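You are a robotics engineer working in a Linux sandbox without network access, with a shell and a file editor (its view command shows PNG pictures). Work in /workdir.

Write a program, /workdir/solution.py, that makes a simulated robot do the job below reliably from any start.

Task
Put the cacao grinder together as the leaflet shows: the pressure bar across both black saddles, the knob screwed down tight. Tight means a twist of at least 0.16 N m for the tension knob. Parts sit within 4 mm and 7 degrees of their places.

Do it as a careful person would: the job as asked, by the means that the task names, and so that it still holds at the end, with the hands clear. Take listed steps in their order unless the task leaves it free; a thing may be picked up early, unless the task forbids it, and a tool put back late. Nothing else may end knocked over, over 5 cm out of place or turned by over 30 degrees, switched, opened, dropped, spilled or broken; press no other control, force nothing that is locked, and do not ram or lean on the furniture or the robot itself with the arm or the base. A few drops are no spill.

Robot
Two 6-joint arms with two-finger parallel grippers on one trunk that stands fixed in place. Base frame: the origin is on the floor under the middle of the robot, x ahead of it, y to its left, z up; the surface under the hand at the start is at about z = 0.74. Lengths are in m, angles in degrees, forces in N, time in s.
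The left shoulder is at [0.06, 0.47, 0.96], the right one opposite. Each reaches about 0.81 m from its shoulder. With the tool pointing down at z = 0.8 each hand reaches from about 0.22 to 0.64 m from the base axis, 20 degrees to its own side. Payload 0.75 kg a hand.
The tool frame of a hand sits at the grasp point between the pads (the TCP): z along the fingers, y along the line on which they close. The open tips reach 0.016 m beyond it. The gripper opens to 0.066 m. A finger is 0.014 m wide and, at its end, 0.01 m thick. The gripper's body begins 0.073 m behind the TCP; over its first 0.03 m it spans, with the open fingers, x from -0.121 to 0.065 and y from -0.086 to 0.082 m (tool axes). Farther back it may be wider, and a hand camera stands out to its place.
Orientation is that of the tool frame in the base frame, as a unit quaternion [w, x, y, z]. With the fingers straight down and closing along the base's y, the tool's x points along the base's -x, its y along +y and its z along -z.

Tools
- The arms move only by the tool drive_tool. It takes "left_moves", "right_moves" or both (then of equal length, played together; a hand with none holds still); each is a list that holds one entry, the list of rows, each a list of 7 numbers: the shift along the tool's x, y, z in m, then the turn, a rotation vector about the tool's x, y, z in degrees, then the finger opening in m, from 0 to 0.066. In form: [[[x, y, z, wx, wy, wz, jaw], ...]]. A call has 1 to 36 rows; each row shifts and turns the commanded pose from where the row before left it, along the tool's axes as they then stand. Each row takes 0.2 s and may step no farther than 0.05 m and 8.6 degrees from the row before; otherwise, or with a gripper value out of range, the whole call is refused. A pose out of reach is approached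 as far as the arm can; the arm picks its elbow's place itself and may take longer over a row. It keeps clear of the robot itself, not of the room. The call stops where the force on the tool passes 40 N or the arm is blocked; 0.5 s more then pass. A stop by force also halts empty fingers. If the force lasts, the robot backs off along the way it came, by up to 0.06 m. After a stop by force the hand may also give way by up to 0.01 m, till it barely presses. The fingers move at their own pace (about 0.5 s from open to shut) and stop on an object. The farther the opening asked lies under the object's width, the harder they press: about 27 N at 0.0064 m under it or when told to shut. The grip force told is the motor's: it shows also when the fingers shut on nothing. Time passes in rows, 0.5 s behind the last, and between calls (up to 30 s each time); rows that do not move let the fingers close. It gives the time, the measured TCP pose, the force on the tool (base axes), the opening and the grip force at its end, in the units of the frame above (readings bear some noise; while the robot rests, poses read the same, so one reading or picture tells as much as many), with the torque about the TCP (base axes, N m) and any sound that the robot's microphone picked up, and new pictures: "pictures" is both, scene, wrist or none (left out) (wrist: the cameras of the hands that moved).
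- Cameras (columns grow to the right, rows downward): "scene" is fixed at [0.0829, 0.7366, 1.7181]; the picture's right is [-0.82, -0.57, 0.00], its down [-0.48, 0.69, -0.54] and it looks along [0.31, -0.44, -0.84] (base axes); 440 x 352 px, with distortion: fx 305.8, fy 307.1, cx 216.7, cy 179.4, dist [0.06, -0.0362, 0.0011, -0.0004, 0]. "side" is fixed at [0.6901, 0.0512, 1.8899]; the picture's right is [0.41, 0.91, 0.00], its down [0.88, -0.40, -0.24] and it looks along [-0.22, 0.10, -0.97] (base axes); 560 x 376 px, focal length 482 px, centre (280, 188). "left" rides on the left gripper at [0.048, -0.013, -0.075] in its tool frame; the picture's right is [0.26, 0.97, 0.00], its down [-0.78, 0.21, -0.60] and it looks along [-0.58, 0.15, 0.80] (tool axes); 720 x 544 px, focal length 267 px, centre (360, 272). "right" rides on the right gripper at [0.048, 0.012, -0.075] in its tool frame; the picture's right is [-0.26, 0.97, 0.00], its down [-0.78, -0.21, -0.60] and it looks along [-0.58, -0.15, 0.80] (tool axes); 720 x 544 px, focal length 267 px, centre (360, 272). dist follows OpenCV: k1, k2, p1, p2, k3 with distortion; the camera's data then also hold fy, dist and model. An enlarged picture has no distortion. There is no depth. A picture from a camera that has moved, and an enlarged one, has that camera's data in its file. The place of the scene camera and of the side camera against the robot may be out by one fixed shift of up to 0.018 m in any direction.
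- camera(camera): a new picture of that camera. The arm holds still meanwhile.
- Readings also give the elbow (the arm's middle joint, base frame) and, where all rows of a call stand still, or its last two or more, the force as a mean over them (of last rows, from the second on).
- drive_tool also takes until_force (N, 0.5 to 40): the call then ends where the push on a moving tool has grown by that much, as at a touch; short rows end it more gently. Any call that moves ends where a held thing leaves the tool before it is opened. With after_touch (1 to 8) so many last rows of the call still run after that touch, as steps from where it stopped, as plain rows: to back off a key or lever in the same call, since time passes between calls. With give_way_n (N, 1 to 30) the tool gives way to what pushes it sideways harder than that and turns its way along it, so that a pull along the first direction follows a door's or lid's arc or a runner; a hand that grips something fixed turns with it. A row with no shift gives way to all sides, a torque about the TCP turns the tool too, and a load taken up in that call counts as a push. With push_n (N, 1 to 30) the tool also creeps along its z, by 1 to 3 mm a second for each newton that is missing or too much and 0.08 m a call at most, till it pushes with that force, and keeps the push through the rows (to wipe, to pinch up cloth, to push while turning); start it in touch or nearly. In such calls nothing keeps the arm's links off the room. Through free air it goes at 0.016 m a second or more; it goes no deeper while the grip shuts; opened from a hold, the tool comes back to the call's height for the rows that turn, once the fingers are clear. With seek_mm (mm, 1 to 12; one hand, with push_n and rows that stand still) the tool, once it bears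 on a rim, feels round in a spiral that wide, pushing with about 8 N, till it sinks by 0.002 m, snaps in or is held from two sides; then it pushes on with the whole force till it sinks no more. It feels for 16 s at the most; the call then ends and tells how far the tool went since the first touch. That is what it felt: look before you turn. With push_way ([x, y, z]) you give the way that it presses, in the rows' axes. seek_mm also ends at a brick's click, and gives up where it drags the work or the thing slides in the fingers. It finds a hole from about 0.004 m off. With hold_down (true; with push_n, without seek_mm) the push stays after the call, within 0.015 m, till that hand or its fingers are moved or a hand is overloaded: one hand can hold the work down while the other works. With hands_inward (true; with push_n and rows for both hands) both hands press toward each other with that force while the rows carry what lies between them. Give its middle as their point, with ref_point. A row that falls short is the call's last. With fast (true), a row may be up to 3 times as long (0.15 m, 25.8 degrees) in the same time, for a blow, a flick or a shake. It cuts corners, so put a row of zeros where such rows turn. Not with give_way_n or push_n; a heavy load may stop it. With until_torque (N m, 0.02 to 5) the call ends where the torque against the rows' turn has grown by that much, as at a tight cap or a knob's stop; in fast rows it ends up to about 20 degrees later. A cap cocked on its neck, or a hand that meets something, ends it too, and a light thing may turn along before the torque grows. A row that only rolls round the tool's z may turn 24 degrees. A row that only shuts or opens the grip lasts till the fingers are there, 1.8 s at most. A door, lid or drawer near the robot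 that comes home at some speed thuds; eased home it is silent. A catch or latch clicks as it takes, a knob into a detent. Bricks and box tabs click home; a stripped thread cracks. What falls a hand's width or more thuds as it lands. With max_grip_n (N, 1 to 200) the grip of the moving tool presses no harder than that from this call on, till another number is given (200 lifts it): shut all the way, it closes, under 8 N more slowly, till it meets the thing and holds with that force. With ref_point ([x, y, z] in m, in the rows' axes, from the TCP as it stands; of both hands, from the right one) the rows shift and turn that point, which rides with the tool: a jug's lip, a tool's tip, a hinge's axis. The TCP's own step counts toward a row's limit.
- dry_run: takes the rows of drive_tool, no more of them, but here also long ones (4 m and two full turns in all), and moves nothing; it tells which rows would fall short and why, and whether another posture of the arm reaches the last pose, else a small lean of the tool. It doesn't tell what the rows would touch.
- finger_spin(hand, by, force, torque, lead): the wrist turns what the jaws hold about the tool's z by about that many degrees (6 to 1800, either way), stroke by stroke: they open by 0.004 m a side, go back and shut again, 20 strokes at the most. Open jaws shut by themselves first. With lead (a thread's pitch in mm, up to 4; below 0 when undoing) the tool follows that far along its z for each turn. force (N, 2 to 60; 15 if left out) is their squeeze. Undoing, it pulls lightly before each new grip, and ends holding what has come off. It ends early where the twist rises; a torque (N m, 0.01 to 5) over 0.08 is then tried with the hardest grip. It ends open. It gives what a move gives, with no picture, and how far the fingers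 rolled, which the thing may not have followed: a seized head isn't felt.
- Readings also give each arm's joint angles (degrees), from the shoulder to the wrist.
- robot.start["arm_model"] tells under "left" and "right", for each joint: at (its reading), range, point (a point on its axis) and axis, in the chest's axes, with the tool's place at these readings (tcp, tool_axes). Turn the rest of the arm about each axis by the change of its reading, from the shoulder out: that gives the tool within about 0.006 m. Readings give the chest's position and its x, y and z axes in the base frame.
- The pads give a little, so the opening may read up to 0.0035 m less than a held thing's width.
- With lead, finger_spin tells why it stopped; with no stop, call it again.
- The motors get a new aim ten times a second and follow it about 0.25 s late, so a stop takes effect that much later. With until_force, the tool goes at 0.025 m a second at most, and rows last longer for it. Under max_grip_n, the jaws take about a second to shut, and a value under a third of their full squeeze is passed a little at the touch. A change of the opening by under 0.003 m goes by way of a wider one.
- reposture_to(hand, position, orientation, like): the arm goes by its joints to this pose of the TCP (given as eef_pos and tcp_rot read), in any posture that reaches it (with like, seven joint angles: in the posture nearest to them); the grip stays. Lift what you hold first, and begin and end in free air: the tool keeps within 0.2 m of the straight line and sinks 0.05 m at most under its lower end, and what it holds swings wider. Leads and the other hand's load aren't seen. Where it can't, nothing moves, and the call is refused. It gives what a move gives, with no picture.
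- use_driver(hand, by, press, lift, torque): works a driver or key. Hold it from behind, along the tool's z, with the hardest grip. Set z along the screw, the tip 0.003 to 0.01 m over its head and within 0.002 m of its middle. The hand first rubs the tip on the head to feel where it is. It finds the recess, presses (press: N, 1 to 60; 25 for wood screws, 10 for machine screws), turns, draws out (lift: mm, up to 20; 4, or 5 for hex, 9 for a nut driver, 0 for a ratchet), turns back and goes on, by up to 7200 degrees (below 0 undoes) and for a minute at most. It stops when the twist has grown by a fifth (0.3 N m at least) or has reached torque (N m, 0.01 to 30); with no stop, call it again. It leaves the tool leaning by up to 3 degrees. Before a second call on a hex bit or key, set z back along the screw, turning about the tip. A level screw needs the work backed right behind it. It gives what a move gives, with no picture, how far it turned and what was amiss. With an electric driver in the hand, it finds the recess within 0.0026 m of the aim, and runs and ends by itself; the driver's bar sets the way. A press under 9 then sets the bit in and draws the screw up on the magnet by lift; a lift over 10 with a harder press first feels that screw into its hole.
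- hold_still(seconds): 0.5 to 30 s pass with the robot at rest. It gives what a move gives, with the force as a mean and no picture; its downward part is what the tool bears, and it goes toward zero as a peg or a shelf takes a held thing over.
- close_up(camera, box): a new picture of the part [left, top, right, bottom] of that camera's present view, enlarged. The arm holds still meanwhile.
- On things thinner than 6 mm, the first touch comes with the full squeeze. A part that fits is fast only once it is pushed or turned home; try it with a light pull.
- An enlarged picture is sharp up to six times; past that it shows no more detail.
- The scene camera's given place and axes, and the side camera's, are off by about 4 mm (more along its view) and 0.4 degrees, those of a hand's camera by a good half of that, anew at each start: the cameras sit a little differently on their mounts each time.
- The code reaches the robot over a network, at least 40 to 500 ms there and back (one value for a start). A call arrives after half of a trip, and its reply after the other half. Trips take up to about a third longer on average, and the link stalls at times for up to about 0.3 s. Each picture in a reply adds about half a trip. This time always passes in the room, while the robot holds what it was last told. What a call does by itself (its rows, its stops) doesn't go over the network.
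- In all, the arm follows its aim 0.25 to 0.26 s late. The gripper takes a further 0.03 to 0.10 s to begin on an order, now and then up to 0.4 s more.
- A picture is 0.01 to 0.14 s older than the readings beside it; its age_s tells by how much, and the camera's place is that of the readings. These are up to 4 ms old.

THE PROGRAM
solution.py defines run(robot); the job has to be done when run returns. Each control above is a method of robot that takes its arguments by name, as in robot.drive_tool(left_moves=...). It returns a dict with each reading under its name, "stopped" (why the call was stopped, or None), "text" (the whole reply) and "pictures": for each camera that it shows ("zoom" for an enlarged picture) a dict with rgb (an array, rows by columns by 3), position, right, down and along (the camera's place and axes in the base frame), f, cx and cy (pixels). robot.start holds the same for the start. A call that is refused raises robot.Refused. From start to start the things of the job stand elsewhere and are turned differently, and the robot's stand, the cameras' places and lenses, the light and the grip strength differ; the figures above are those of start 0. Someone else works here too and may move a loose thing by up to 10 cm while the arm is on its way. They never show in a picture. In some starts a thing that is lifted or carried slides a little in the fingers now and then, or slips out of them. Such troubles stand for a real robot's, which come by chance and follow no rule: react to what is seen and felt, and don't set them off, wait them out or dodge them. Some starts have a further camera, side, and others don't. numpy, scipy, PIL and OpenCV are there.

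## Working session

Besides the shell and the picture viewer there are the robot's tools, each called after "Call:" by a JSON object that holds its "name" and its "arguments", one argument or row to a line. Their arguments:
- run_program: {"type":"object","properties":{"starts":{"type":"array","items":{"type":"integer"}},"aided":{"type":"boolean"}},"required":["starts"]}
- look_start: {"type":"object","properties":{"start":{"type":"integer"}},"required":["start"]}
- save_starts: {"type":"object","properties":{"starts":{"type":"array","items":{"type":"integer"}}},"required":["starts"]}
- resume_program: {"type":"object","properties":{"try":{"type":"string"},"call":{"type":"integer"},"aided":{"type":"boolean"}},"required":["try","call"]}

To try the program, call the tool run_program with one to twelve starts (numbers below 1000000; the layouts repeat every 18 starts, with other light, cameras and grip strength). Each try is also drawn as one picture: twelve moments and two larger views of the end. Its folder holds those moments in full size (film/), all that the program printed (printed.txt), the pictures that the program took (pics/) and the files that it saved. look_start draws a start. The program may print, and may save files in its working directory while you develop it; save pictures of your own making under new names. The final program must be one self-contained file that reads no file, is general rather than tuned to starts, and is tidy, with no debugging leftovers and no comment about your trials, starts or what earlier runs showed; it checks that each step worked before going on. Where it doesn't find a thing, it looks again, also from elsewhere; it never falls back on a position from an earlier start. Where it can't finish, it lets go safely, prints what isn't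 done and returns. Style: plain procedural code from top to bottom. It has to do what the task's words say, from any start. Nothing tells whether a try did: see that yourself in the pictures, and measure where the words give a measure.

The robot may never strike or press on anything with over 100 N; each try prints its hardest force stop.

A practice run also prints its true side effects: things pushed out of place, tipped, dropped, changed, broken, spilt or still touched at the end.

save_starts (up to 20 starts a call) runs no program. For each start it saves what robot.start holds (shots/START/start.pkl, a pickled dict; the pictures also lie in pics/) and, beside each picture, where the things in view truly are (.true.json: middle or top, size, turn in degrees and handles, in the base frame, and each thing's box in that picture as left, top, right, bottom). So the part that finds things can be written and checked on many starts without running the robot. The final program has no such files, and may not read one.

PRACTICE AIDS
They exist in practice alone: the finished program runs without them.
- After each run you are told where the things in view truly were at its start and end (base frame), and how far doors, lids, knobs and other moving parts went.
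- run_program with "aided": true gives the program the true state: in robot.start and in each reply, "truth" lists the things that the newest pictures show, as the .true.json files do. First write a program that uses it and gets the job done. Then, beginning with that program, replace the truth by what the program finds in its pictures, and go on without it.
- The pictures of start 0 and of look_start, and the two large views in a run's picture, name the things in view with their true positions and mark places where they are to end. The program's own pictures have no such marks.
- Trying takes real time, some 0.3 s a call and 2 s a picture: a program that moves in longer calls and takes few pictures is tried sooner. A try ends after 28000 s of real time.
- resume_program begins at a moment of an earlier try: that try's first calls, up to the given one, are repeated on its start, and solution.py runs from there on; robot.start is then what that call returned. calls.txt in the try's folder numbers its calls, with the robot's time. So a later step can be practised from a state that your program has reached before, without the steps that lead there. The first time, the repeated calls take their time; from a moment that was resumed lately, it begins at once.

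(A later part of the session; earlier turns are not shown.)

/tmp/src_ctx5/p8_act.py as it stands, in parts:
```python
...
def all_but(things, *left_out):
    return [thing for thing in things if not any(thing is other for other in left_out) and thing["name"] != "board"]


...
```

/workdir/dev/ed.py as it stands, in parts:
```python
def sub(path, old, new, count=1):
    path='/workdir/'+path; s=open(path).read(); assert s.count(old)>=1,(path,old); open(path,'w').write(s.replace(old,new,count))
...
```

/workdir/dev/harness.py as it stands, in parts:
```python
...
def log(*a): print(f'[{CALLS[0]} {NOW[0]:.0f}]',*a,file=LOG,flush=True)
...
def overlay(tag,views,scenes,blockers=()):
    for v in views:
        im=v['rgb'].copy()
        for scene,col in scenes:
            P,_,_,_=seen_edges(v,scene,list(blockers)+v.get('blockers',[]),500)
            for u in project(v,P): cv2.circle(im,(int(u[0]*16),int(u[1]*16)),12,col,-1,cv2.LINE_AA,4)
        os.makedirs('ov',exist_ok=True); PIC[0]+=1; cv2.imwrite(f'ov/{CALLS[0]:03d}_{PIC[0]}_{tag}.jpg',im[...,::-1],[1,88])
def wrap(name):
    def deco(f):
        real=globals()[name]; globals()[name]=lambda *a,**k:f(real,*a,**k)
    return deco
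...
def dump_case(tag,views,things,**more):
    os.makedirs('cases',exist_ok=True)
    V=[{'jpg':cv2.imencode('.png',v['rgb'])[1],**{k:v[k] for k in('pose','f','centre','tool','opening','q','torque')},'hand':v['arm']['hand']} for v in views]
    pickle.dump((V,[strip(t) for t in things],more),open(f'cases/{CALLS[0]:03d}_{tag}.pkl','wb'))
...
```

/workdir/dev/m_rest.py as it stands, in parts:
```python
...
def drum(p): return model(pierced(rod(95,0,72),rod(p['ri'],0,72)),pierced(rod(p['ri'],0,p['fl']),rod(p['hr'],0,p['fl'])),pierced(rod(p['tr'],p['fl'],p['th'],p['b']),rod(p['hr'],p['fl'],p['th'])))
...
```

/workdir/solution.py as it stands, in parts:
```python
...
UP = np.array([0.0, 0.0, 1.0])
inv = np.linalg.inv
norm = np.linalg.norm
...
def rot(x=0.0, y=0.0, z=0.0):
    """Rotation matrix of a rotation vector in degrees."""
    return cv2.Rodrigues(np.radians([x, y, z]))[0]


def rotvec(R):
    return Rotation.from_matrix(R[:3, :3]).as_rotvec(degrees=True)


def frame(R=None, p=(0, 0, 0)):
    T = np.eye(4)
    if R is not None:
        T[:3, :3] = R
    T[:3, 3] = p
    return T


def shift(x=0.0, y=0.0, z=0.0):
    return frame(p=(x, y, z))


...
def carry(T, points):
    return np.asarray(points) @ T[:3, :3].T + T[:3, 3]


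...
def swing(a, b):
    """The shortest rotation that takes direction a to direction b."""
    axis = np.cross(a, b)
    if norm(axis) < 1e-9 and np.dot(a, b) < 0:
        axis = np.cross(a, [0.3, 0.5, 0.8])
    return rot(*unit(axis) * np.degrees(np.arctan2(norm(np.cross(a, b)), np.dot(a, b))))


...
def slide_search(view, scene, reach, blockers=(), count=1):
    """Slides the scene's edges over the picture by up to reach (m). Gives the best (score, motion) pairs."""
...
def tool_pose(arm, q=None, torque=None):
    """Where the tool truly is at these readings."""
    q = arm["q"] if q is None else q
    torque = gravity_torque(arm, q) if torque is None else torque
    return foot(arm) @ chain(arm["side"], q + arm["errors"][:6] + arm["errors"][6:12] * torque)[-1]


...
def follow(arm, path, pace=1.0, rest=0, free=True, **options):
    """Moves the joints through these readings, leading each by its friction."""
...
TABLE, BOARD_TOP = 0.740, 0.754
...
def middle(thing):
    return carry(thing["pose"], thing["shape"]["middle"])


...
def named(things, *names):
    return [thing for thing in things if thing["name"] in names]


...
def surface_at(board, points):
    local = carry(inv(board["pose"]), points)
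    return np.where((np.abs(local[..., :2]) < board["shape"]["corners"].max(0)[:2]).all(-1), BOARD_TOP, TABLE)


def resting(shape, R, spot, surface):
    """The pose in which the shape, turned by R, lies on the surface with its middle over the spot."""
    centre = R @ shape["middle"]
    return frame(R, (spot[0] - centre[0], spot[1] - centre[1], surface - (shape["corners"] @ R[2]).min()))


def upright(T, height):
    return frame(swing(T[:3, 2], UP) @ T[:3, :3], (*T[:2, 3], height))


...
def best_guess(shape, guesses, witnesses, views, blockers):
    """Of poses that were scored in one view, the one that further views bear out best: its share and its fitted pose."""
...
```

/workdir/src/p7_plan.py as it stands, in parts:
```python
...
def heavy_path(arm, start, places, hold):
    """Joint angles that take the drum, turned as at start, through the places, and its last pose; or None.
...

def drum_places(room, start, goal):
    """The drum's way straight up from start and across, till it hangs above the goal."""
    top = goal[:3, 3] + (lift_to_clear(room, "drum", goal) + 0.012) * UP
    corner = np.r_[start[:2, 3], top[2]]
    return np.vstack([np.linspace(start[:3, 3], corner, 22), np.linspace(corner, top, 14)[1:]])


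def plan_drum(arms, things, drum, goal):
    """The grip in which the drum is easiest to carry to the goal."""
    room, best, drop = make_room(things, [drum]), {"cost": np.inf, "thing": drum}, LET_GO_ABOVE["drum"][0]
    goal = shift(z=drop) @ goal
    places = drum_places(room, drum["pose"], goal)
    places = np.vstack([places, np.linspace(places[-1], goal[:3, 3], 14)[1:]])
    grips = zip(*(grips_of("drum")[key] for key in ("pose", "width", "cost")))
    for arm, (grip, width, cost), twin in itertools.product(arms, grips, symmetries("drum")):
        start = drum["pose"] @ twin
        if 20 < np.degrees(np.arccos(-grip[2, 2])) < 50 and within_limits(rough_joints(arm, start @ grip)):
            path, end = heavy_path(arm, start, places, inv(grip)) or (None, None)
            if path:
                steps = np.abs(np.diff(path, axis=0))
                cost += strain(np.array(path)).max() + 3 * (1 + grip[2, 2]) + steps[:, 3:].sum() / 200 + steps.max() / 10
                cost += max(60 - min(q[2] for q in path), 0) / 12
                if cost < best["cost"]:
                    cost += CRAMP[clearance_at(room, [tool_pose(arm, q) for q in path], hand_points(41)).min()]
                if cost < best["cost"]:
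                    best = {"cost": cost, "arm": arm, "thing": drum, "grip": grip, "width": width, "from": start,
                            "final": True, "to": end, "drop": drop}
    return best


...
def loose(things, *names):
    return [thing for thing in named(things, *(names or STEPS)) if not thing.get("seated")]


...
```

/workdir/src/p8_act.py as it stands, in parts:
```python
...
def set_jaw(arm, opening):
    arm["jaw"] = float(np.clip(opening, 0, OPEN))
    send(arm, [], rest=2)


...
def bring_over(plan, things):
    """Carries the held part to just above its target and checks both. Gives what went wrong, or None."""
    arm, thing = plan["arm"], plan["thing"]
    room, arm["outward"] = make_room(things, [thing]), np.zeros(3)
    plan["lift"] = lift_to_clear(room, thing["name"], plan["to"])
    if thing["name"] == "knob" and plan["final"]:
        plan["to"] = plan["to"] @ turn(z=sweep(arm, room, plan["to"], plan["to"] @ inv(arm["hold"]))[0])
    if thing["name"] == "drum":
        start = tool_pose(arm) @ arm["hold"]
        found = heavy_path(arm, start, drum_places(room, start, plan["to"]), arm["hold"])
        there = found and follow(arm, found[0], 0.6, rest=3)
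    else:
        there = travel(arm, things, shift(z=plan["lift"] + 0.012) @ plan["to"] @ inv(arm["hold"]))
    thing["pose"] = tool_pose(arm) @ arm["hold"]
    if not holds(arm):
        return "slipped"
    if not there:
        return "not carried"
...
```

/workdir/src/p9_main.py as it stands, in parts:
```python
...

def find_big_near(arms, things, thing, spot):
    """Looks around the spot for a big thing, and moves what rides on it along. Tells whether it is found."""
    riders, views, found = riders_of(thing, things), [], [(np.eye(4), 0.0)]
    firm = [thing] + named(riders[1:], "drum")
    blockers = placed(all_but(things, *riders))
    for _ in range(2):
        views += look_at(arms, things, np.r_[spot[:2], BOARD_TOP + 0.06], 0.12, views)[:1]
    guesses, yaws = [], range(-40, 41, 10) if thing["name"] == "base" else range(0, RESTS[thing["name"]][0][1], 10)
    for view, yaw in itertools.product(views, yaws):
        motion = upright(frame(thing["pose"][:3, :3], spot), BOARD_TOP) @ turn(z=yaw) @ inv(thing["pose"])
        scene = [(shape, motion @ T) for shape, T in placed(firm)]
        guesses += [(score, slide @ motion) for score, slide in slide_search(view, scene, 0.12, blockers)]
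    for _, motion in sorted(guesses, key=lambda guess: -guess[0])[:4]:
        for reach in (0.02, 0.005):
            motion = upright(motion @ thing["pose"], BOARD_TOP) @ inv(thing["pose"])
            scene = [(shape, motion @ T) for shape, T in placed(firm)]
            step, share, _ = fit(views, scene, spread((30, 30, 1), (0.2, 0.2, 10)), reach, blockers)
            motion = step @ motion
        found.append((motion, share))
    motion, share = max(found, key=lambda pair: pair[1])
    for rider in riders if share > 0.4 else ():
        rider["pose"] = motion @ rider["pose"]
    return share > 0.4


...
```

```bash
cd /workdir; sed -n 226,292p src/p6_find.py; sed -n 260,300p dev/harness.py; cat dev/build.py; cat dev/common.py | head -60; cat dev/brief.sh
```

```text
def lying_prior():
    """What is known of a pose from its lying on the table, where it may lean on something."""
    return spread((10, 10, 4), (6, 6, 20))


def laid_flat(shape, T, board):
    """The pose close to T in which the shape lies flat on the board or the table; None if there is none."""
    faces = ConvexHull(shape["corners"]).equations[:, :3] @ T[:3, :3].T
    R, centre = swing(faces[faces[:, 2].argmin()], -UP) @ T[:3, :3], carry(T, shape["middle"])
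    flat = resting(shape, R, centre, surface_at(board, centre))
    return flat if abs(carry(flat, shape["middle"])[2] - centre[2]) < 6 * MM and gap(flat, T)[1] < 15 else None


def fit_lying(shape, T, views, board, blockers, reach):
    """The share of edges found and the pose in which a loose thing is seen; it lies flat unless it clearly doesn't."""
    motion, share = best_fit(views, [(shape, T)], lying_prior(), reach, blockers)
    results = [(share, share, motion @ T)]
    for flat in (laid_flat(shape, motion @ T, board), laid_flat(shape, T, board)):
        if flat is not None:
            motion, share = best_fit(views, [(shape, flat)], spread((8, 8, 1), (0.5, 0.5, 15)), reach, blockers)
            results.append((share + 0.07, share, motion @ flat))
    return max(results, key=lambda result: result[0])[1:]


def put_at(thing, T, board):
    """Sets the thing's pose, exactly on its surface unless one side of it clearly lies higher than the other."""
    flat = laid_flat(thing["shape"], T, board)
    leans = flat is None or np.ptp(thing["shape"]["corners"] @ (flat - T)[2, :3]) > 8 * MM
    thing["pose"] = T if leans else flat


def best_guess(shape, guesses, witnesses, views, blockers):
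    """Of poses that were scored in one view, the one that further views bear out best: its share and its fitted pose."""
    guesses = [(score + sum(found[0] for view in witnesses for found in slide_search(view, [(shape, T)], 4 * MM, blockers)), T)
               for score, T in sorted(guesses, key=lambda guess: -guess[0])[:16]]
    results = [(0.0, None)]
    for _, T in sorted(guesses, key=lambda guess: -guess[0])[:4]:
        motion, share, _ = fit(views, [(shape, T)], lying_prior(), 6 * MM, blockers, most=150)
        results.append((share, motion @ T))
    return max(results, key=lambda result: result[0])


def identify(name, spot, reach, views, board, others, leaning=False):
    """The pose in which a thing of this kind near the spot best fits the views, and its share of edges found."""
    shape, blockers, guesses = SHAPES[name], placed(others), []
    views = clear_views(views, spot + UP * 0.01, 0.6 * shape["reach"], others, 3)
    if not views:
        return 0.0, None
    eye, plain = views[0]["pose"][:3, 3], [stone_blackened(view, spot) if name == "runner" else view for view in views]
    for tilt, period in any_tilts(name) if leaning else RESTS[name]:
        for yaw in np.arange(0, period, 15 if shape["reach"] < 0.05 else 10):
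            R = rot(z=yaw) @ rot(*tilt)
            T = resting(shape, R, spot, spot[2])
            for score, slide in slide_search(plain[0], [(shape, T)], reach, blockers, 2):
                sight = carry(slide @ T, shape["middle"]) - eye
                for surface in (BOARD_TOP, TABLE):
                    height = carry(T, shape["middle"])[2] + surface - spot[2]
                    at = eye + sight * (height - eye[2]) / sight[2]
                    if surface in surface_at(board, at + 0.012 * np.array([(1, 1, 0), (-1, -1, 0), (1, -1, 0), (-1, 1, 0)])):
                        guesses.append((score, resting(shape, R, at, surface)))
    share, T = best_guess(shape, guesses, plain[1:], views, blockers)
    return fit_lying(shape, T, views, board, blockers, 3 * MM) if share > 0.2 else (share, T)


# Lowest and highest brightness, greenness and warmth of each kind of loose thing, and how many there are.
"""build.py [dev]: writes /workdir/solution.py from src (with the logging harness appended for dev)."""
import sys,glob
s=''.join(open(f).read() for f in sorted(glob.glob('/workdir/src/p*.py')))
if sys.argv[1:]==['dev']:
    h=open('/workdir/dev/harness.py').read(); i,j=h.index('def restore('),h.index('def tilt(')
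    s+='\n\n'+h[:i]+h[j:]+'''
real_run=run
def run(robot):
    real_run(Proxy(robot))
    import resource; log('END cpu',round(time.process_time()),'rss',resource.getrusage(0).ru_maxrss//1024)
'''
open('/workdir/solution.py','w').write(s); compile(s,'solution.py','exec'); print(len(s.split('\n')),'lines')
import sys,glob,pickle,json,time,os
os.environ.setdefault('OPENBLAS_NUM_THREADS','1')
sys.path.insert(0,'/workdir/dev')
from mont import montage
def _load(g,upto='q'):
    for f in sorted(glob.glob('/workdir/src/p*.py')):
        if os.path.basename(f)<upto: exec(compile(open(f).read(),f,'exec'),g)
_load(globals())
np.set_printoptions(precision=3,suppress=True,linewidth=200)
def draw(view,scene,blockers=(),im=None,col=(255,0,255),most=1500,r=1):
    im=view['rgb'].copy() if im is None else im
    P,t,o,ol=seen_edges(view,scene,list(blockers)+view.get('blockers',[]),most)
    for u,k in zip(project(view,P),ol): cv2.circle(im,(int(u[0]*16),int(u[1]*16)),int(r*12),col if k else (0,255,255),-1,cv2.LINE_AA,4)
    return im
def survey(s):
    f=sorted(glob.glob(f'/workdir/runs/*_start{s}/survey.pkl'))[0]
    V,E,T=pickle.load(open(f,'rb'))
    arms={h:{'hand':h,'side':1 if h=='left' else -1,'errors':USUAL_ERRORS.copy(),'eye':E[h],'load':0.0} for h in E}
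    views=[]
    for i,(h,q,o,p) in enumerate(V):
        sv=lambda p:solve(arms[h]['side'],make_view(p)['pose']@inv(E[h]))
        arms[h]['q']=q+sv(p)-sv(V[i-i%3][3]); arms[h]['opening']=o; views.append(hand_view(arms[h],p))
    for a in arms.values():
        own=[v for v in views[::3] if v['arm'] is a]; find_fingers(a,own)
        for v in views: place_view(v)
        balance_colours(a,own)
    return arms,views
sys.path.insert(0,'/workdir')
def truth(s):
    T={}
    for f in glob.glob(f'/workdir/shots/{s%18}/pics/*.true.json'):
        for t in json.load(open(f))['things']: T[(t['name'],tuple(t['centre']))]=t
    return sorted(T.values(),key=lambda t:t['name'])
def big_truth(s):
    T={t['name'].split()[-1]:t for t in truth(s)}
    return [{'name':n,'shape':SHAPES[n],'pose':frame(rot(z=T[n]['yaw']),(*T[n]['centre'][:2],0.754))} for n in('base','drum','cradle')]

def calibrated(s):
    arms,views=survey(s); E,P=pickle.load(open(f'/workdir/dev/cal/{s}.pkl','rb')); things=big_truth(s)+[make_thing('board',None)]
    for h in arms: arms[h]['errors']=E[h]
    for t,T in zip(things,P): t['pose']=T
    for v in views: place_view(v)
    return arms,views,things

def small_truth(s,things):
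    T0=big_truth(s); A=np.array([t['pose'][:2,3] for t in T0]); B=np.array([t['pose'][:2,3] for t in things[:3]])
    a,b=A-A.mean(0),B-B.mean(0); th=np.degrees(np.arctan2((a[:,0]*b[:,1]-a[:,1]*b[:,0]).sum(),(a*b).sum())); R=rot(z=th)
    M=frame(R,np.r_[B.mean(0),0]-R@np.r_[A.mean(0),0])
    return [(t['name'].split()[-1],carry(M,t['centre']),t) for t in truth(s) if t['name'].split()[-1] in('ring','seat','spring','knob','runner','saddle','scraper','bar','holder','rest')]

def layout(s):
    E,P=pickle.load(open(f'/workdir/dev/cal/{s}.pkl','rb'))
    arms=[{'hand':h,'side':1 if h=='left' else -1,'errors':E[h],'load':0.0} for h in('left','right')]
    things=[{'name':n,'pose':T,'shape':sh or SHAPES[n]} for n,T,sh in pickle.load(open(f'/workdir/dev/cal/things{s}.pkl','rb'))]
    TR=small_truth(s,things); b=named(things,'board')[0]
    things=[x for x in things if x['name'] not in('spring','runner') or min(norm(middle(x)-c) for n,c,t in TR if n==x['name'])<0.012]
    for n,c,t in TR:
        if min([norm(middle(x)-c) for x in named(things,n)],default=9)>0.015:
            R=rot(z=t['yaw'])@(rot(y=90) if n=='runner' else np.eye(3)); things.append(make_thing(n,frame(R,c-R@SHAPES[n]['middle'])))
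    for x in things:
#!/bin/bash
# usage: brief.sh RUN ; only the noteworthy lines
for d in $(ls -d /workdir/runs/$1*); do echo "== $d done=$(grep -c 'DONE.*seated' $d/log.txt) relays=$(grep -c 'PLAN.*relay' $d/log.txt) felt=$(grep -c felt $d/log.txt)"; grep -v "torque grew" $d/log.txt | grep -E -A0 "TROUBLE|DRAG|SQUARE|GAVE|EXCEPTION|Error|STOPPED|SOUND|END|SCREW|THREAD F|NOT HOME|LAY DOWN|BIG AGAIN|PULL|INSPECT|missing \['|DONE [a-z]+  +(\[|$)" | grep -v "^--" | cut -c1-${2:-150}; done
```

```bash
cd /workdir; sed -n 24,29p src/p6_find.py; python - <<'E'
from PIL import Image, ImageDraw
import glob
R='runs/056_start205/'
fs=[f for f in sorted(glob.glob(R+'pics/*_zoom.png')) if 258<int(f.split('/')[-1][:3])<=292]+[R+'film/08_451s.png']
W=Image.new('RGB',(1440,363*((len(fs)+2)//3)))
for i,f in enumerate(fs):
    im=Image.open(f).convert('RGB').resize((480,363)); ImageDraw.Draw(im).text((4,4),f.split('/')[-1],fill=(255,255,0)); W.paste(im,(i%3*480,i//3*363))
W.save('/tmp/a.png'); print(W.size)
E
grep -h -B1 -A3 "drum slipped\|over slipped" runs/0[3-5]*/log.txt | cut -c1-170 | head -40; grep -l "drum slipped" runs/*/log.txt; grep -h "PLAN drum" runs/0[3-5]*/log.txt | wc -l
```

```text
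def any_tilts(name):
    """Tilts spread over all directions, like those of RESTS, for a part that may lean on something."""
    period = {"ring": 1, "seat": 1, "knob": 72}.get(name, 180)
    return [(rotvec(turn(y=tilt) @ turn(z=roll)), 360) for tilt in (22, 45, 68, 90, 112, 135, 158)
            for roll in np.arange(0, period, 26 / np.sin(np.radians(tilt)))]

(1440, 726)
[98 206] STOPPED drive_tool stopped in row 18 (left hand): the held thing left the tool; the commanded pose is now the measured one
[99 207]  over slipped
[100 208]   jaw 40.5 40.0 0.1
[101 213]   travel left True [ 2.   0.9 -4.1] [ 0.4  0.2 -0.1] q [ -5.  18.  72.   2.  77. 140.]
[103 213]   look_at [594. 497. 814.] 120 2
--
[106 218] BIG AGAIN drum True [  -1.    -8.8 -148.2] [-2.   1.9  4.2]
[106 218] TROUBLE drum slipped  [592, 494, 790, 0, 112.0]
[106 218] PLAN drum left 2.6 final tilt 45 45 w 32 from [594. 489. 790.] to [512. 229. 868.] cpu 234
[107 241]   travel left True [ 0.4 -0.1 -3.2] [ 0.2  0.1 -0. ] q [-15.  32.  96.  52.  46.  74.]
[108 241]   lying drum [1.6 0.6 1.4] [ 0.1 -0.  -1.7] vs flat [-0.   0.   1.1] [-0. -0.  0.] 0.62
--
[170 356]  is_seated True
[170 356] TROUBLE drum slipped seated [435, 151, 864, 0, -80.0]
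[170 356] CHECKPOINT 170 {'step': 1}
[170 356] PLAN ring left 2.2 final tilt 15 15 w 32 from [312. 227. 758.] to [440. 145. 889.] cpu 220
[172 370]   travel left True [-1.3  1.3 -2.4] [ 0.6  0.6 -0.2] q [ 38.   8. 131.  16.  34. 129.]
--
[270 456]   travel left False [ 26.9 247.1 -29.6] [ 6.3 -1.8 88.5] q [-13.  12. 105.  -3.  60.  -8.]
[270 456]  over slipped
[271 457]   jaw 61.0 60.7 0.0
[272 459]    vert z 969.0 [-0.   0.2  0.9] F [-0.2, 0.6, -6.5] w 60.7 lag [ 0.  -1.8 -0.9  0.2  0.1 -0.4]
[273 460]   jaw 66.0 65.8 0.1
--
[310 446]   travel left False [  1.4 223.5 -13.3] [-2.7  2.7 66. ] q [ 12.  13. 100.   8.  61. -14.]
[310 446]  over slipped
[311 447]   jaw 79.0 66.2 0.1
[312 449]    vert z 986.0 [-0.6 -0.  -1.3] F [0.0, 1.2, -8.0] w 66.2 lag [ 0.  -2.  -1.   0.1  0.3 -0. ]
[313 450]   jaw 66.0 66.2 0.1
--
[166 247]   order moved [ 2.1 -1.   4. ]
[166 247]  over slipped
[167 249]   jaw 40.5 39.9 0.0
[168 251]    vert z 938.3 [-3.1 -0.1 -2.2] F [0.5, -0.7, -7.4] w 39.9 lag [-0.1 -2.3 -1.1  0.1  0.4  0.6]
[169 253]   jaw 66.0 65.9 0.0
--
[181 265] BIG AGAIN drum True [ -4.9   4.  -75.5] [1.3 0.9 8.9]
[181 265] TROUBLE drum slipped  [558, 398, 790, 0, -176.0]
[181 265] PLAN drum left 3.6 final tilt 45 45 w 32 from [560. 399. 789.] to [514. 162. 868.] cpu 152
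[183 281]   travel left True [-0.7 -0.7  1.3] [ 0.1  0.1 -0.2] q [ -5.  24. 109.  69.  36.  77.]
runs/035_start4/log.txt
runs/037_start3/log.txt
runs/048_start89/log.txt
runs/053_start112/log.txt
runs/053_start113/log.txt
114
```

View /tmp/a.png

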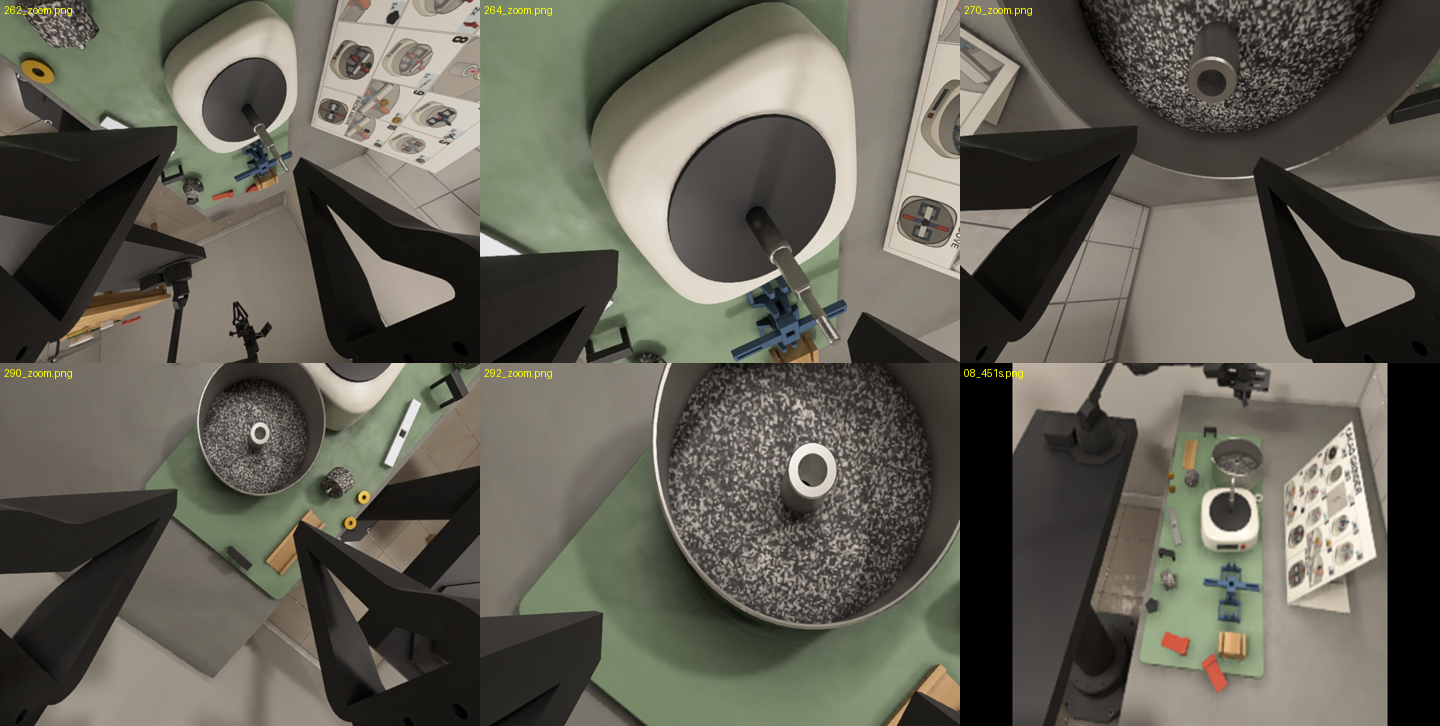

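```bash
cd /workdir; grep -H "TROUBLE .* slipped" runs/0[3-5]*/log.txt | cut -c1-120; echo; grep -h "PLAN " runs/0[3-5]*/log.txt | grep -v DRAG | awk '{print $4}' | sort | uniq -c; for r in 035_start4 048_start89 053_start112; do echo == $r; grep -m1 -A16 "PLAN drum" runs/$r/log.txt | cut -c1-190; done
```

```text
runs/035_start4/log.txt:[106 218] TROUBLE drum slipped  [592, 494, 790, 0, 112.0]
runs/036_start1/log.txt:[314 637] TROUBLE runner slipped  [525, 368, 780, 17, 2.0]
runs/037_start3/log.txt:[170 356] TROUBLE drum slipped seated [435, 151, 864, 0, -80.0]
runs/038_start25/log.txt:[347 758] TROUBLE runner slipped  [473, 24, 780, 20, -91.0]
runs/038_start26/log.txt:[169 377] TROUBLE cradle slipped  [543, 108, 783, 0, -93.0]
runs/039_start31/log.txt:[292 483] TROUBLE runner slipped  [389, 646, 779, 72, 71.0]
runs/039_start34/log.txt:[540 936] TROUBLE scraper slipped  [375, -99, 759, 85, 180.0]
runs/047_start83/log.txt:[331 475] TROUBLE runner slipped  [320, 197, 780, 4, 74.0]
runs/047_start83/log.txt:[466 668] TROUBLE runner slipped  [657, 425, 766, 6, 175.0]
runs/047_start84/log.txt:[600 936] TROUBLE bar slipped  [350, 41, 759, 0, -85.0]
runs/048_start89/log.txt:[181 265] TROUBLE drum slipped  [558, 398, 790, 0, -176.0]
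runs/050_start93/log.txt:[204 269] TROUBLE seat slipped  [373, -148, 758, 0, -55.0]
runs/051_start105/log.txt:[405 641] TROUBLE runner slipped  [357, 333, 780, 22, 131.0]
runs/053_start112/log.txt:[186 262] TROUBLE drum slipped  [538, 470, 790, 0, 139.0]
runs/053_start113/log.txt:[426 754] TROUBLE drum slipped  [407, 220, 864, 0, 139.0]
runs/053_start113/log.txt:[776 1394] TROUBLE cradle slipped  [488, -1, 783, 0, 92.0]
runs/053_start113/log.txt:[813 1441] TROUBLE cradle slipped  [478, -4, 783, 0, 95.0]

     71 bar
     85 cradle
    114 drum
     70 knob
     72 ring
    169 runner
    186 saddle
    251 scraper
    143 seat
     59 spring
== 035_start4
[89 155] PLAN drum left 2.5 final tilt -30 -30 w 32 from [591. 488. 790.] to [512. 229. 868.] cpu 212
[90 191]   travel left True [0.6 0.8 4.4] [-0.  -0.   0.2] q [  9.  29.  91. -40.  45.  71.]
[91 191]   lying drum [0.4 0.5 0.8] [ 0.   0.  -1.1] vs flat [0.  0.  0.8] [ 0. -0. -0.] 0.69
[92 194]    vert z 825.3 [-1.5 -0.  -0.6] F [-0.9, 0.5, 4.3] w 41.0 lag [-0.1 -0.5  0.5 -0.6 -0.9  0.5]
[93 195]   settle [-1.5 -0.  -0.6] -> [-0.1 -0.6 -0.7] [-0.1 -0.1  0. ] 1
[94 197]    vert z 810.3 [ 0.9 -0.5 -0.2] F [3.5, -1.0, 3.3] w 41.0 lag [-0.  -0.6  0.4 -0.2 -0.4 -0.1]
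[96 200]   settle [ 0.9 -0.5  0.8] -> [ 0.2  0.1 -0. ] [-0.3 -0.1 -0.2] 2
[97 201]   jaw 0 31.4 33.1
[97 201]  pick None
[98 206] STOPPED drive_tool stopped in row 18 (left hand): the held thing left the tool; the commanded pose is now the measured one
[99 207]  over slipped
[100 208]   jaw 40.5 40.0 0.1
[101 213]   travel left True [ 2.   0.9 -4.1] [ 0.4  0.2 -0.1] q [ -5.  18.  72.   2.  77. 140.]
[103 213]   look_at [594. 497. 814.] 120 2
[104 218]   travel left True [-2.1  1.9  4. ] [-0.  -0.6  0.5] q [ 14.  38.  39. -23. 104.  96.]
[106 218]   look_at [594. 497. 814.] 120 2
[106 218] BIG AGAIN drum True [  -1.    -8.8 -148.2] [-2.   1.9  4.2]
== 048_start89
[151 198] PLAN drum left 3.7 final tilt 45 45 w 32 from [559. 396. 790.] to [514. 162. 868.] cpu 139
[153 230]   order moved [-1.9 -0.1 -2.3]
[153 230]   travel left True [-2.2  2.  -3.7] [0.4 0.2 0.2] q [ -4.  24. 111.  72.  33.  76.]
[155 231]   lying drum [ 0.4  0.4 -0.1] [-0.   0.   6.3] vs flat [ 0.   0.  -0.1] [ 0. -0. -0.] 0.65
[156 233]    vert z 818.2 [-2.1  2.3 -1.1] F [-7.0, 0.9, 3.4] w 40.9 lag [-0.  -0.1 -0.5  0.7  0.1 -0.5]
[158 235]   settle [-2.1  2.3 -1.1] -> [0.3 1.2 0.5] [ 0.3 -0.6  0.4] 2
[159 237]    vert z 803.7 [-1.6  1.  -1.6] F [-9.2, -1.9, 4.7] w 40.9 lag [-0.1 -0.2 -0.2  1.2  0.1 -1.1]
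[162 240]   settle [-1.6  1.  -0.1] -> [-0.   0.5  0.6] [ 0.4 -0.1  0.2] 3
[164 243]   jaw 0  [(31.7, 6.2), (31.4, 32.3)]
[164 243]  pick None
[165 246] STOPPED drive_tool stopped in row 12 (left hand): the held thing left the tool; the commanded pose is now the measured one
[166 247]   order moved [ 2.1 -1.   4. ]
[166 247]  over slipped
[167 249]   jaw 40.5 39.9 0.0
[168 251]    vert z 938.3 [-3.1 -0.1 -2.2] F [0.5, -0.7, -7.4] w 39.9 lag [-0.1 -2.3 -1.1  0.1  0.4  0.6]
[169 253]   jaw 66.0 65.9 0.0
[171 257]   travel left True [-0.5  1.8  1.6] [-0.2 -0.2  0.3] q [-2. 28. 56. 15. 97. 93.]
== 053_start112
[153 192] PLAN drum left 3.6 final tilt -30 -30 w 32 from [590. 487. 790.] to [512. 230. 868.] cpu 82
[155 215]   travel left True [-1.2 -1.2  5.4] [-0.3 -0.4 -0.2] q [  8.  26.  96. -38.  37.  59.]
[157 216]   lying drum [ 0.8 -0.1  0. ] [-0.   0.  -0.7] vs flat [0. 0. 0.] [-0. -0.  0.] 0.68
[158 218]    vert z 824.2 [-0.7 -1.5  0.6] F [3.7, -0.9, 4.2] w 40.8 lag [-0.  -0.2  0.1 -0.  -0.3 -0.1]
[160 220]   settle [-0.7 -1.5  0.6] -> [-0.6 -1.5  0.5] [ 0.1 -0.2 -0.3] 2
[161 222]    vert z 809.7 [-1.7 -2.  -2.2] F [-1.1, 0.4, 4.0] w 40.8 lag [-0.  -0.5  0.1 -0.5 -0.4  0.4]
[164 225]   settle [-1.7 -2.  -0.7] -> [ 0.1  0.  -0.1] [-0.2  0.  -0.3] 3
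[166 228]   jaw 0  [(32.0, 4.1), (31.9, 20.1)]
[166 228]  pick None
[168 237] STOPPED drive_tool stopped in row 1 (left hand): the held thing left the tool; the commanded pose is now the measured one
[169 238]   order moved [1.3 2.2 5. ]
[169 238]  over slipped
[170 239]   jaw 58.5 59.0 0.0
[171 241]    vert z 1103.2 [ 0.5 -2.4 -1.7] F [-12.9, 10.3, -6.8] w 59.0 lag [ 0.  -1.1  0.7 -0.4 -0.2  0.4]
[172 242]   jaw 66.0 66.0 0.0
[174 248]   travel left True [-1.7  0.  -0.5] [ 0.2 -0.3  0.2] q [  0. -23. 105.  -0.  97.   0.]
[176 254]   travel right True [-0.4 -1.3 11.7] [ 0.5 -0.4  0.1] q [57. 50. 39.  4. 46. 51.]
```

```bash
cd /workdir; for f in runs/04[7-9]*/log.txt runs/05*/log.txt; do a=$(grep -m1 -A14 "PLAN drum" $f | grep -m1 "jaw 0" | sed 's/.*jaw 0 *//'); b=$(grep "jaw 0  \[" $f | sed 's/.*, \([0-9.]*\))\]/\1/' | sort -n | awk '{a[NR]=$1} END{print a[int((NR+1)/2)]}'); [ -n "$a" ] && echo "$(basename $(dirname $f)) $a median $b $(grep -c 'drum slipped' $f)"; done
```

```text
047_start80 [(31.7, 4.9), (31.6, 31.9)] median 31.7 0
047_start81 [(32.0, 7.4), (32.1, 24.5)] median 24.3 0
047_start83 [(31.5, 3.9), (31.2, 22.6)] median 22.3 0
047_start84 [(31.6, 6.1), (31.8, 32.5)] median 31.6 0
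047_start85 [(32.1, 6.1), (31.8, 32.3)] median 31.3 0
048_start72 [(32.1, 6.0), (32.0, 32.5)] median 31.7 0
048_start73 [(31.8, 4.5), (31.7, 32.9)] median 31.4 0
048_start87 [(31.7, 6.1), (31.6, 33.0)] median 31.7 0
048_start88 [(31.5, 8.0), (31.8, 32.7)] median 31.3 0
048_start89 [(31.7, 6.2), (31.4, 32.3)] median 31.8 1
050_start104 [(32.2, 8.0), (31.8, 25.6)] median 25.4 0
051_start105 [(31.5, 7.2), (31.4, 32.8)] median 31.3 0
051_start106 [(31.9, 6.9), (31.8, 31.5)] median 31.2 0
051_start107 [(31.8, 6.6), (31.7, 31.9)] median 31.9 0
051_start108 [(32.5, 3.6), (31.9, 32.4)] median 31.7 0
051_start122 [(32.1, 8.3), (32.0, 28.8)] median 28.4 0
053_start111 [(31.9, 7.4), (31.8, 28.8)] median 27.9 0
053_start112 [(32.0, 4.1), (31.9, 20.1)] median 20.1 1
053_start113 [(32.0, 6.6), (31.9, 32.3)] median 31.7 1
053_start114 [(31.7, 8.4), (31.4, 32.4)] median 31.8 0
053_start115 [(31.9, 8.3), (31.8, 31.1)] median 29.7 0
054_start109 [(31.4, 6.4), (31.3, 33.1)] median 31.4 0
054_start113 [(31.3, 6.7), (31.3, 32.5)] median 31.5 0
054_start116 [(31.6, 7.6), (31.6, 30.1)] median 28.8 0
054_start117 [(32.1, 6.0), (31.8, 32.5)] median 32.0 0
```

```bash
cd /workdir; python - <<'E'
import sys; sys.path.insert(0,'dev')
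from ed import sub,fn
sub('src/p9_main.py','''def find_big_near(arms, things, thing, spot):''','''def propped_up(shape, T, views, blockers):
    """The best pose near T for a shape that has one side up on something, and its share of edges found."""
    guesses = []
    for tilt, heading in itertools.product((4, 8, 12, 17, 22), range(0, 360, 30)):
        pose = resting(shape, rot(*rot(z=heading) @ X * tilt) @ T[:3, :3], carry(T, shape["middle"]), BOARD_TOP)
        guesses += [(score, slide @ pose) for score, slide in slide_search(views[0], [(shape, pose)], 0.03, blockers)]
    return best_guess(shape, guesses, views[1:], views, blockers)


def find_big_near(arms, things, thing, spot):''')
sub('src/p9_main.py','''    motion, share = max(found, key=lambda pair: pair[1])
    for rider in riders if share''','''    motion, share = max(found, key=lambda pair: pair[1])
    if share and thing["name"] != "base":
        leaning, T = propped_up(thing["shape"], motion @ thing["pose"], views, blockers)
        motion, share = (T @ inv(thing["pose"]), leaning) if leaning > share + 0.04 else (motion, share)
    for rider in riders if share''')
sub('src/p7_plan.py','''def drum_places(room, start, goal):''','''def levelled(T):
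    """The drum's pose once it is lifted off whatever it leans on."""
    lean = norm(T[:2, 2])
    return upright(T, T[2, 3] + 0.1 * lean) if lean > 0.05 else T


def drum_places(room, start, goal):''')
sub('src/p7_plan.py','''    places = drum_places(room, drum["pose"], goal)''','''    places = drum_places(room, levelled(drum["pose"]), goal)''')
sub('src/p7_plan.py','''heavy_path(arm, start, places, inv(grip)) or (None, None)''','''heavy_path(arm, upright(start, 0), places, inv(grip)) or (None, None)''')
sub('src/p8_act.py','''        start = tool_pose(arm) @ arm["hold"]
        found''','''        start = levelled(tool_pose(arm) @ arm["hold"])
        found''')
E
cat > dev/prop_test.py <<'E'

# practice scenario: the drum is set down with its edge on a neighbouring part, then has to be found and fitted
ONCE=[]
@wrap('bring_over')
def _(real,p,things):
    arm,x=p['arm'],p['thing']
    if x['name']!='drum' or ONCE: return real(p,things)
    ONCE.append(1); start=tool_pose(arm)@arm['hold']; base=named(things,'base')[0]; opts=[]
    for o in loose(things,'ring','spring','seat','runner','saddle','knob'):
        for a in range(0,360,10):
            c=middle(o)+rot(z=a)@X*0.082; c[2]=0
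            others=[t for t in all_but(things,x,o)]
            if min(norm((middle(t)-c)[:2])-t['shape']['reach']*(0.75 if t['name']=='base' else 0.8) for t in others if t['name']!='leaflet')>0.1 and (surface_at(named(things,'board')[0],c+0.07*np.array([X,-X,Y,-Y]))==BOARD_TOP).all():
                opts.append((norm((c-start[:3,3])[:2])-(0.05 if o['name']==WISH.get(S) else 0)*10,c,o))
    _,c,o=min(opts,key=lambda v:v[0]); top=carry(o['pose'],o['shape']['corners'])[:,2].max()
    a=start[:3,3]; b=np.r_[a[:2],top+0.03]; d=np.r_[c[:2],top+0.03]; e=np.r_[c[:2],top+0.003]
    found=heavy_path(arm,start,np.vstack([np.linspace(a,b,6),np.linspace(b,d,8)[1:],np.linspace(d,e,4)[1:]]),arm['hold'])
    log('PROP on',o['name'],(c*1000).round(),bool(found))
    if not found: return real(p,things)
    follow(arm,found[0],0.4,rest=3); x['pose']=shift(z=0.1)@tool_pose(arm)@arm['hold']; set_jaw(arm,0.045); arm['opening']=0.0
    return 'slipped'
S=int(os.getcwd().split('start')[-1]); WISH={205:'spring',116:'ring',201:'spring',203:'runner',117:'spring'}
@wrap('propped_up')
def _(real,shape,T,views,blockers):
    t0=time.process_time(); r=real(shape,T,views,blockers); log('PROPPED',round(r[0],2),r[1] is not None and (rotvec(frame(swing(UP,r[1][:3,2]))).round(1),(carry(r[1],shape['middle'])*1000).round()),round(time.process_time()-t0,1))
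    dump_case('propped',views,[],T=T,blockers=blockers)
    if r[1] is not None: overlay('propped',views,[([(shape,r[1])],(255,0,255))])
    return r
@wrap('fit_part')
def _(real,arms,things,name):
    return name=='drum' and real(arms,things,name)
E
python dev/lint.py; python dev/build.py dev; cat dev/prop_test.py >> solution.py; python -c "compile(open('/workdir/solution.py').read(),'s','exec')"
```

```text
unused top ['run'] dupes []
keys once ['down', 'along', 'position', 'cx', 'cy', 'stopped', 'ij', 'stable', 'zoom', 'turned in the hand', 'not carried', 'jammed', 'not tight', 'not found', 'out of reach']
long []
2979 lines
```

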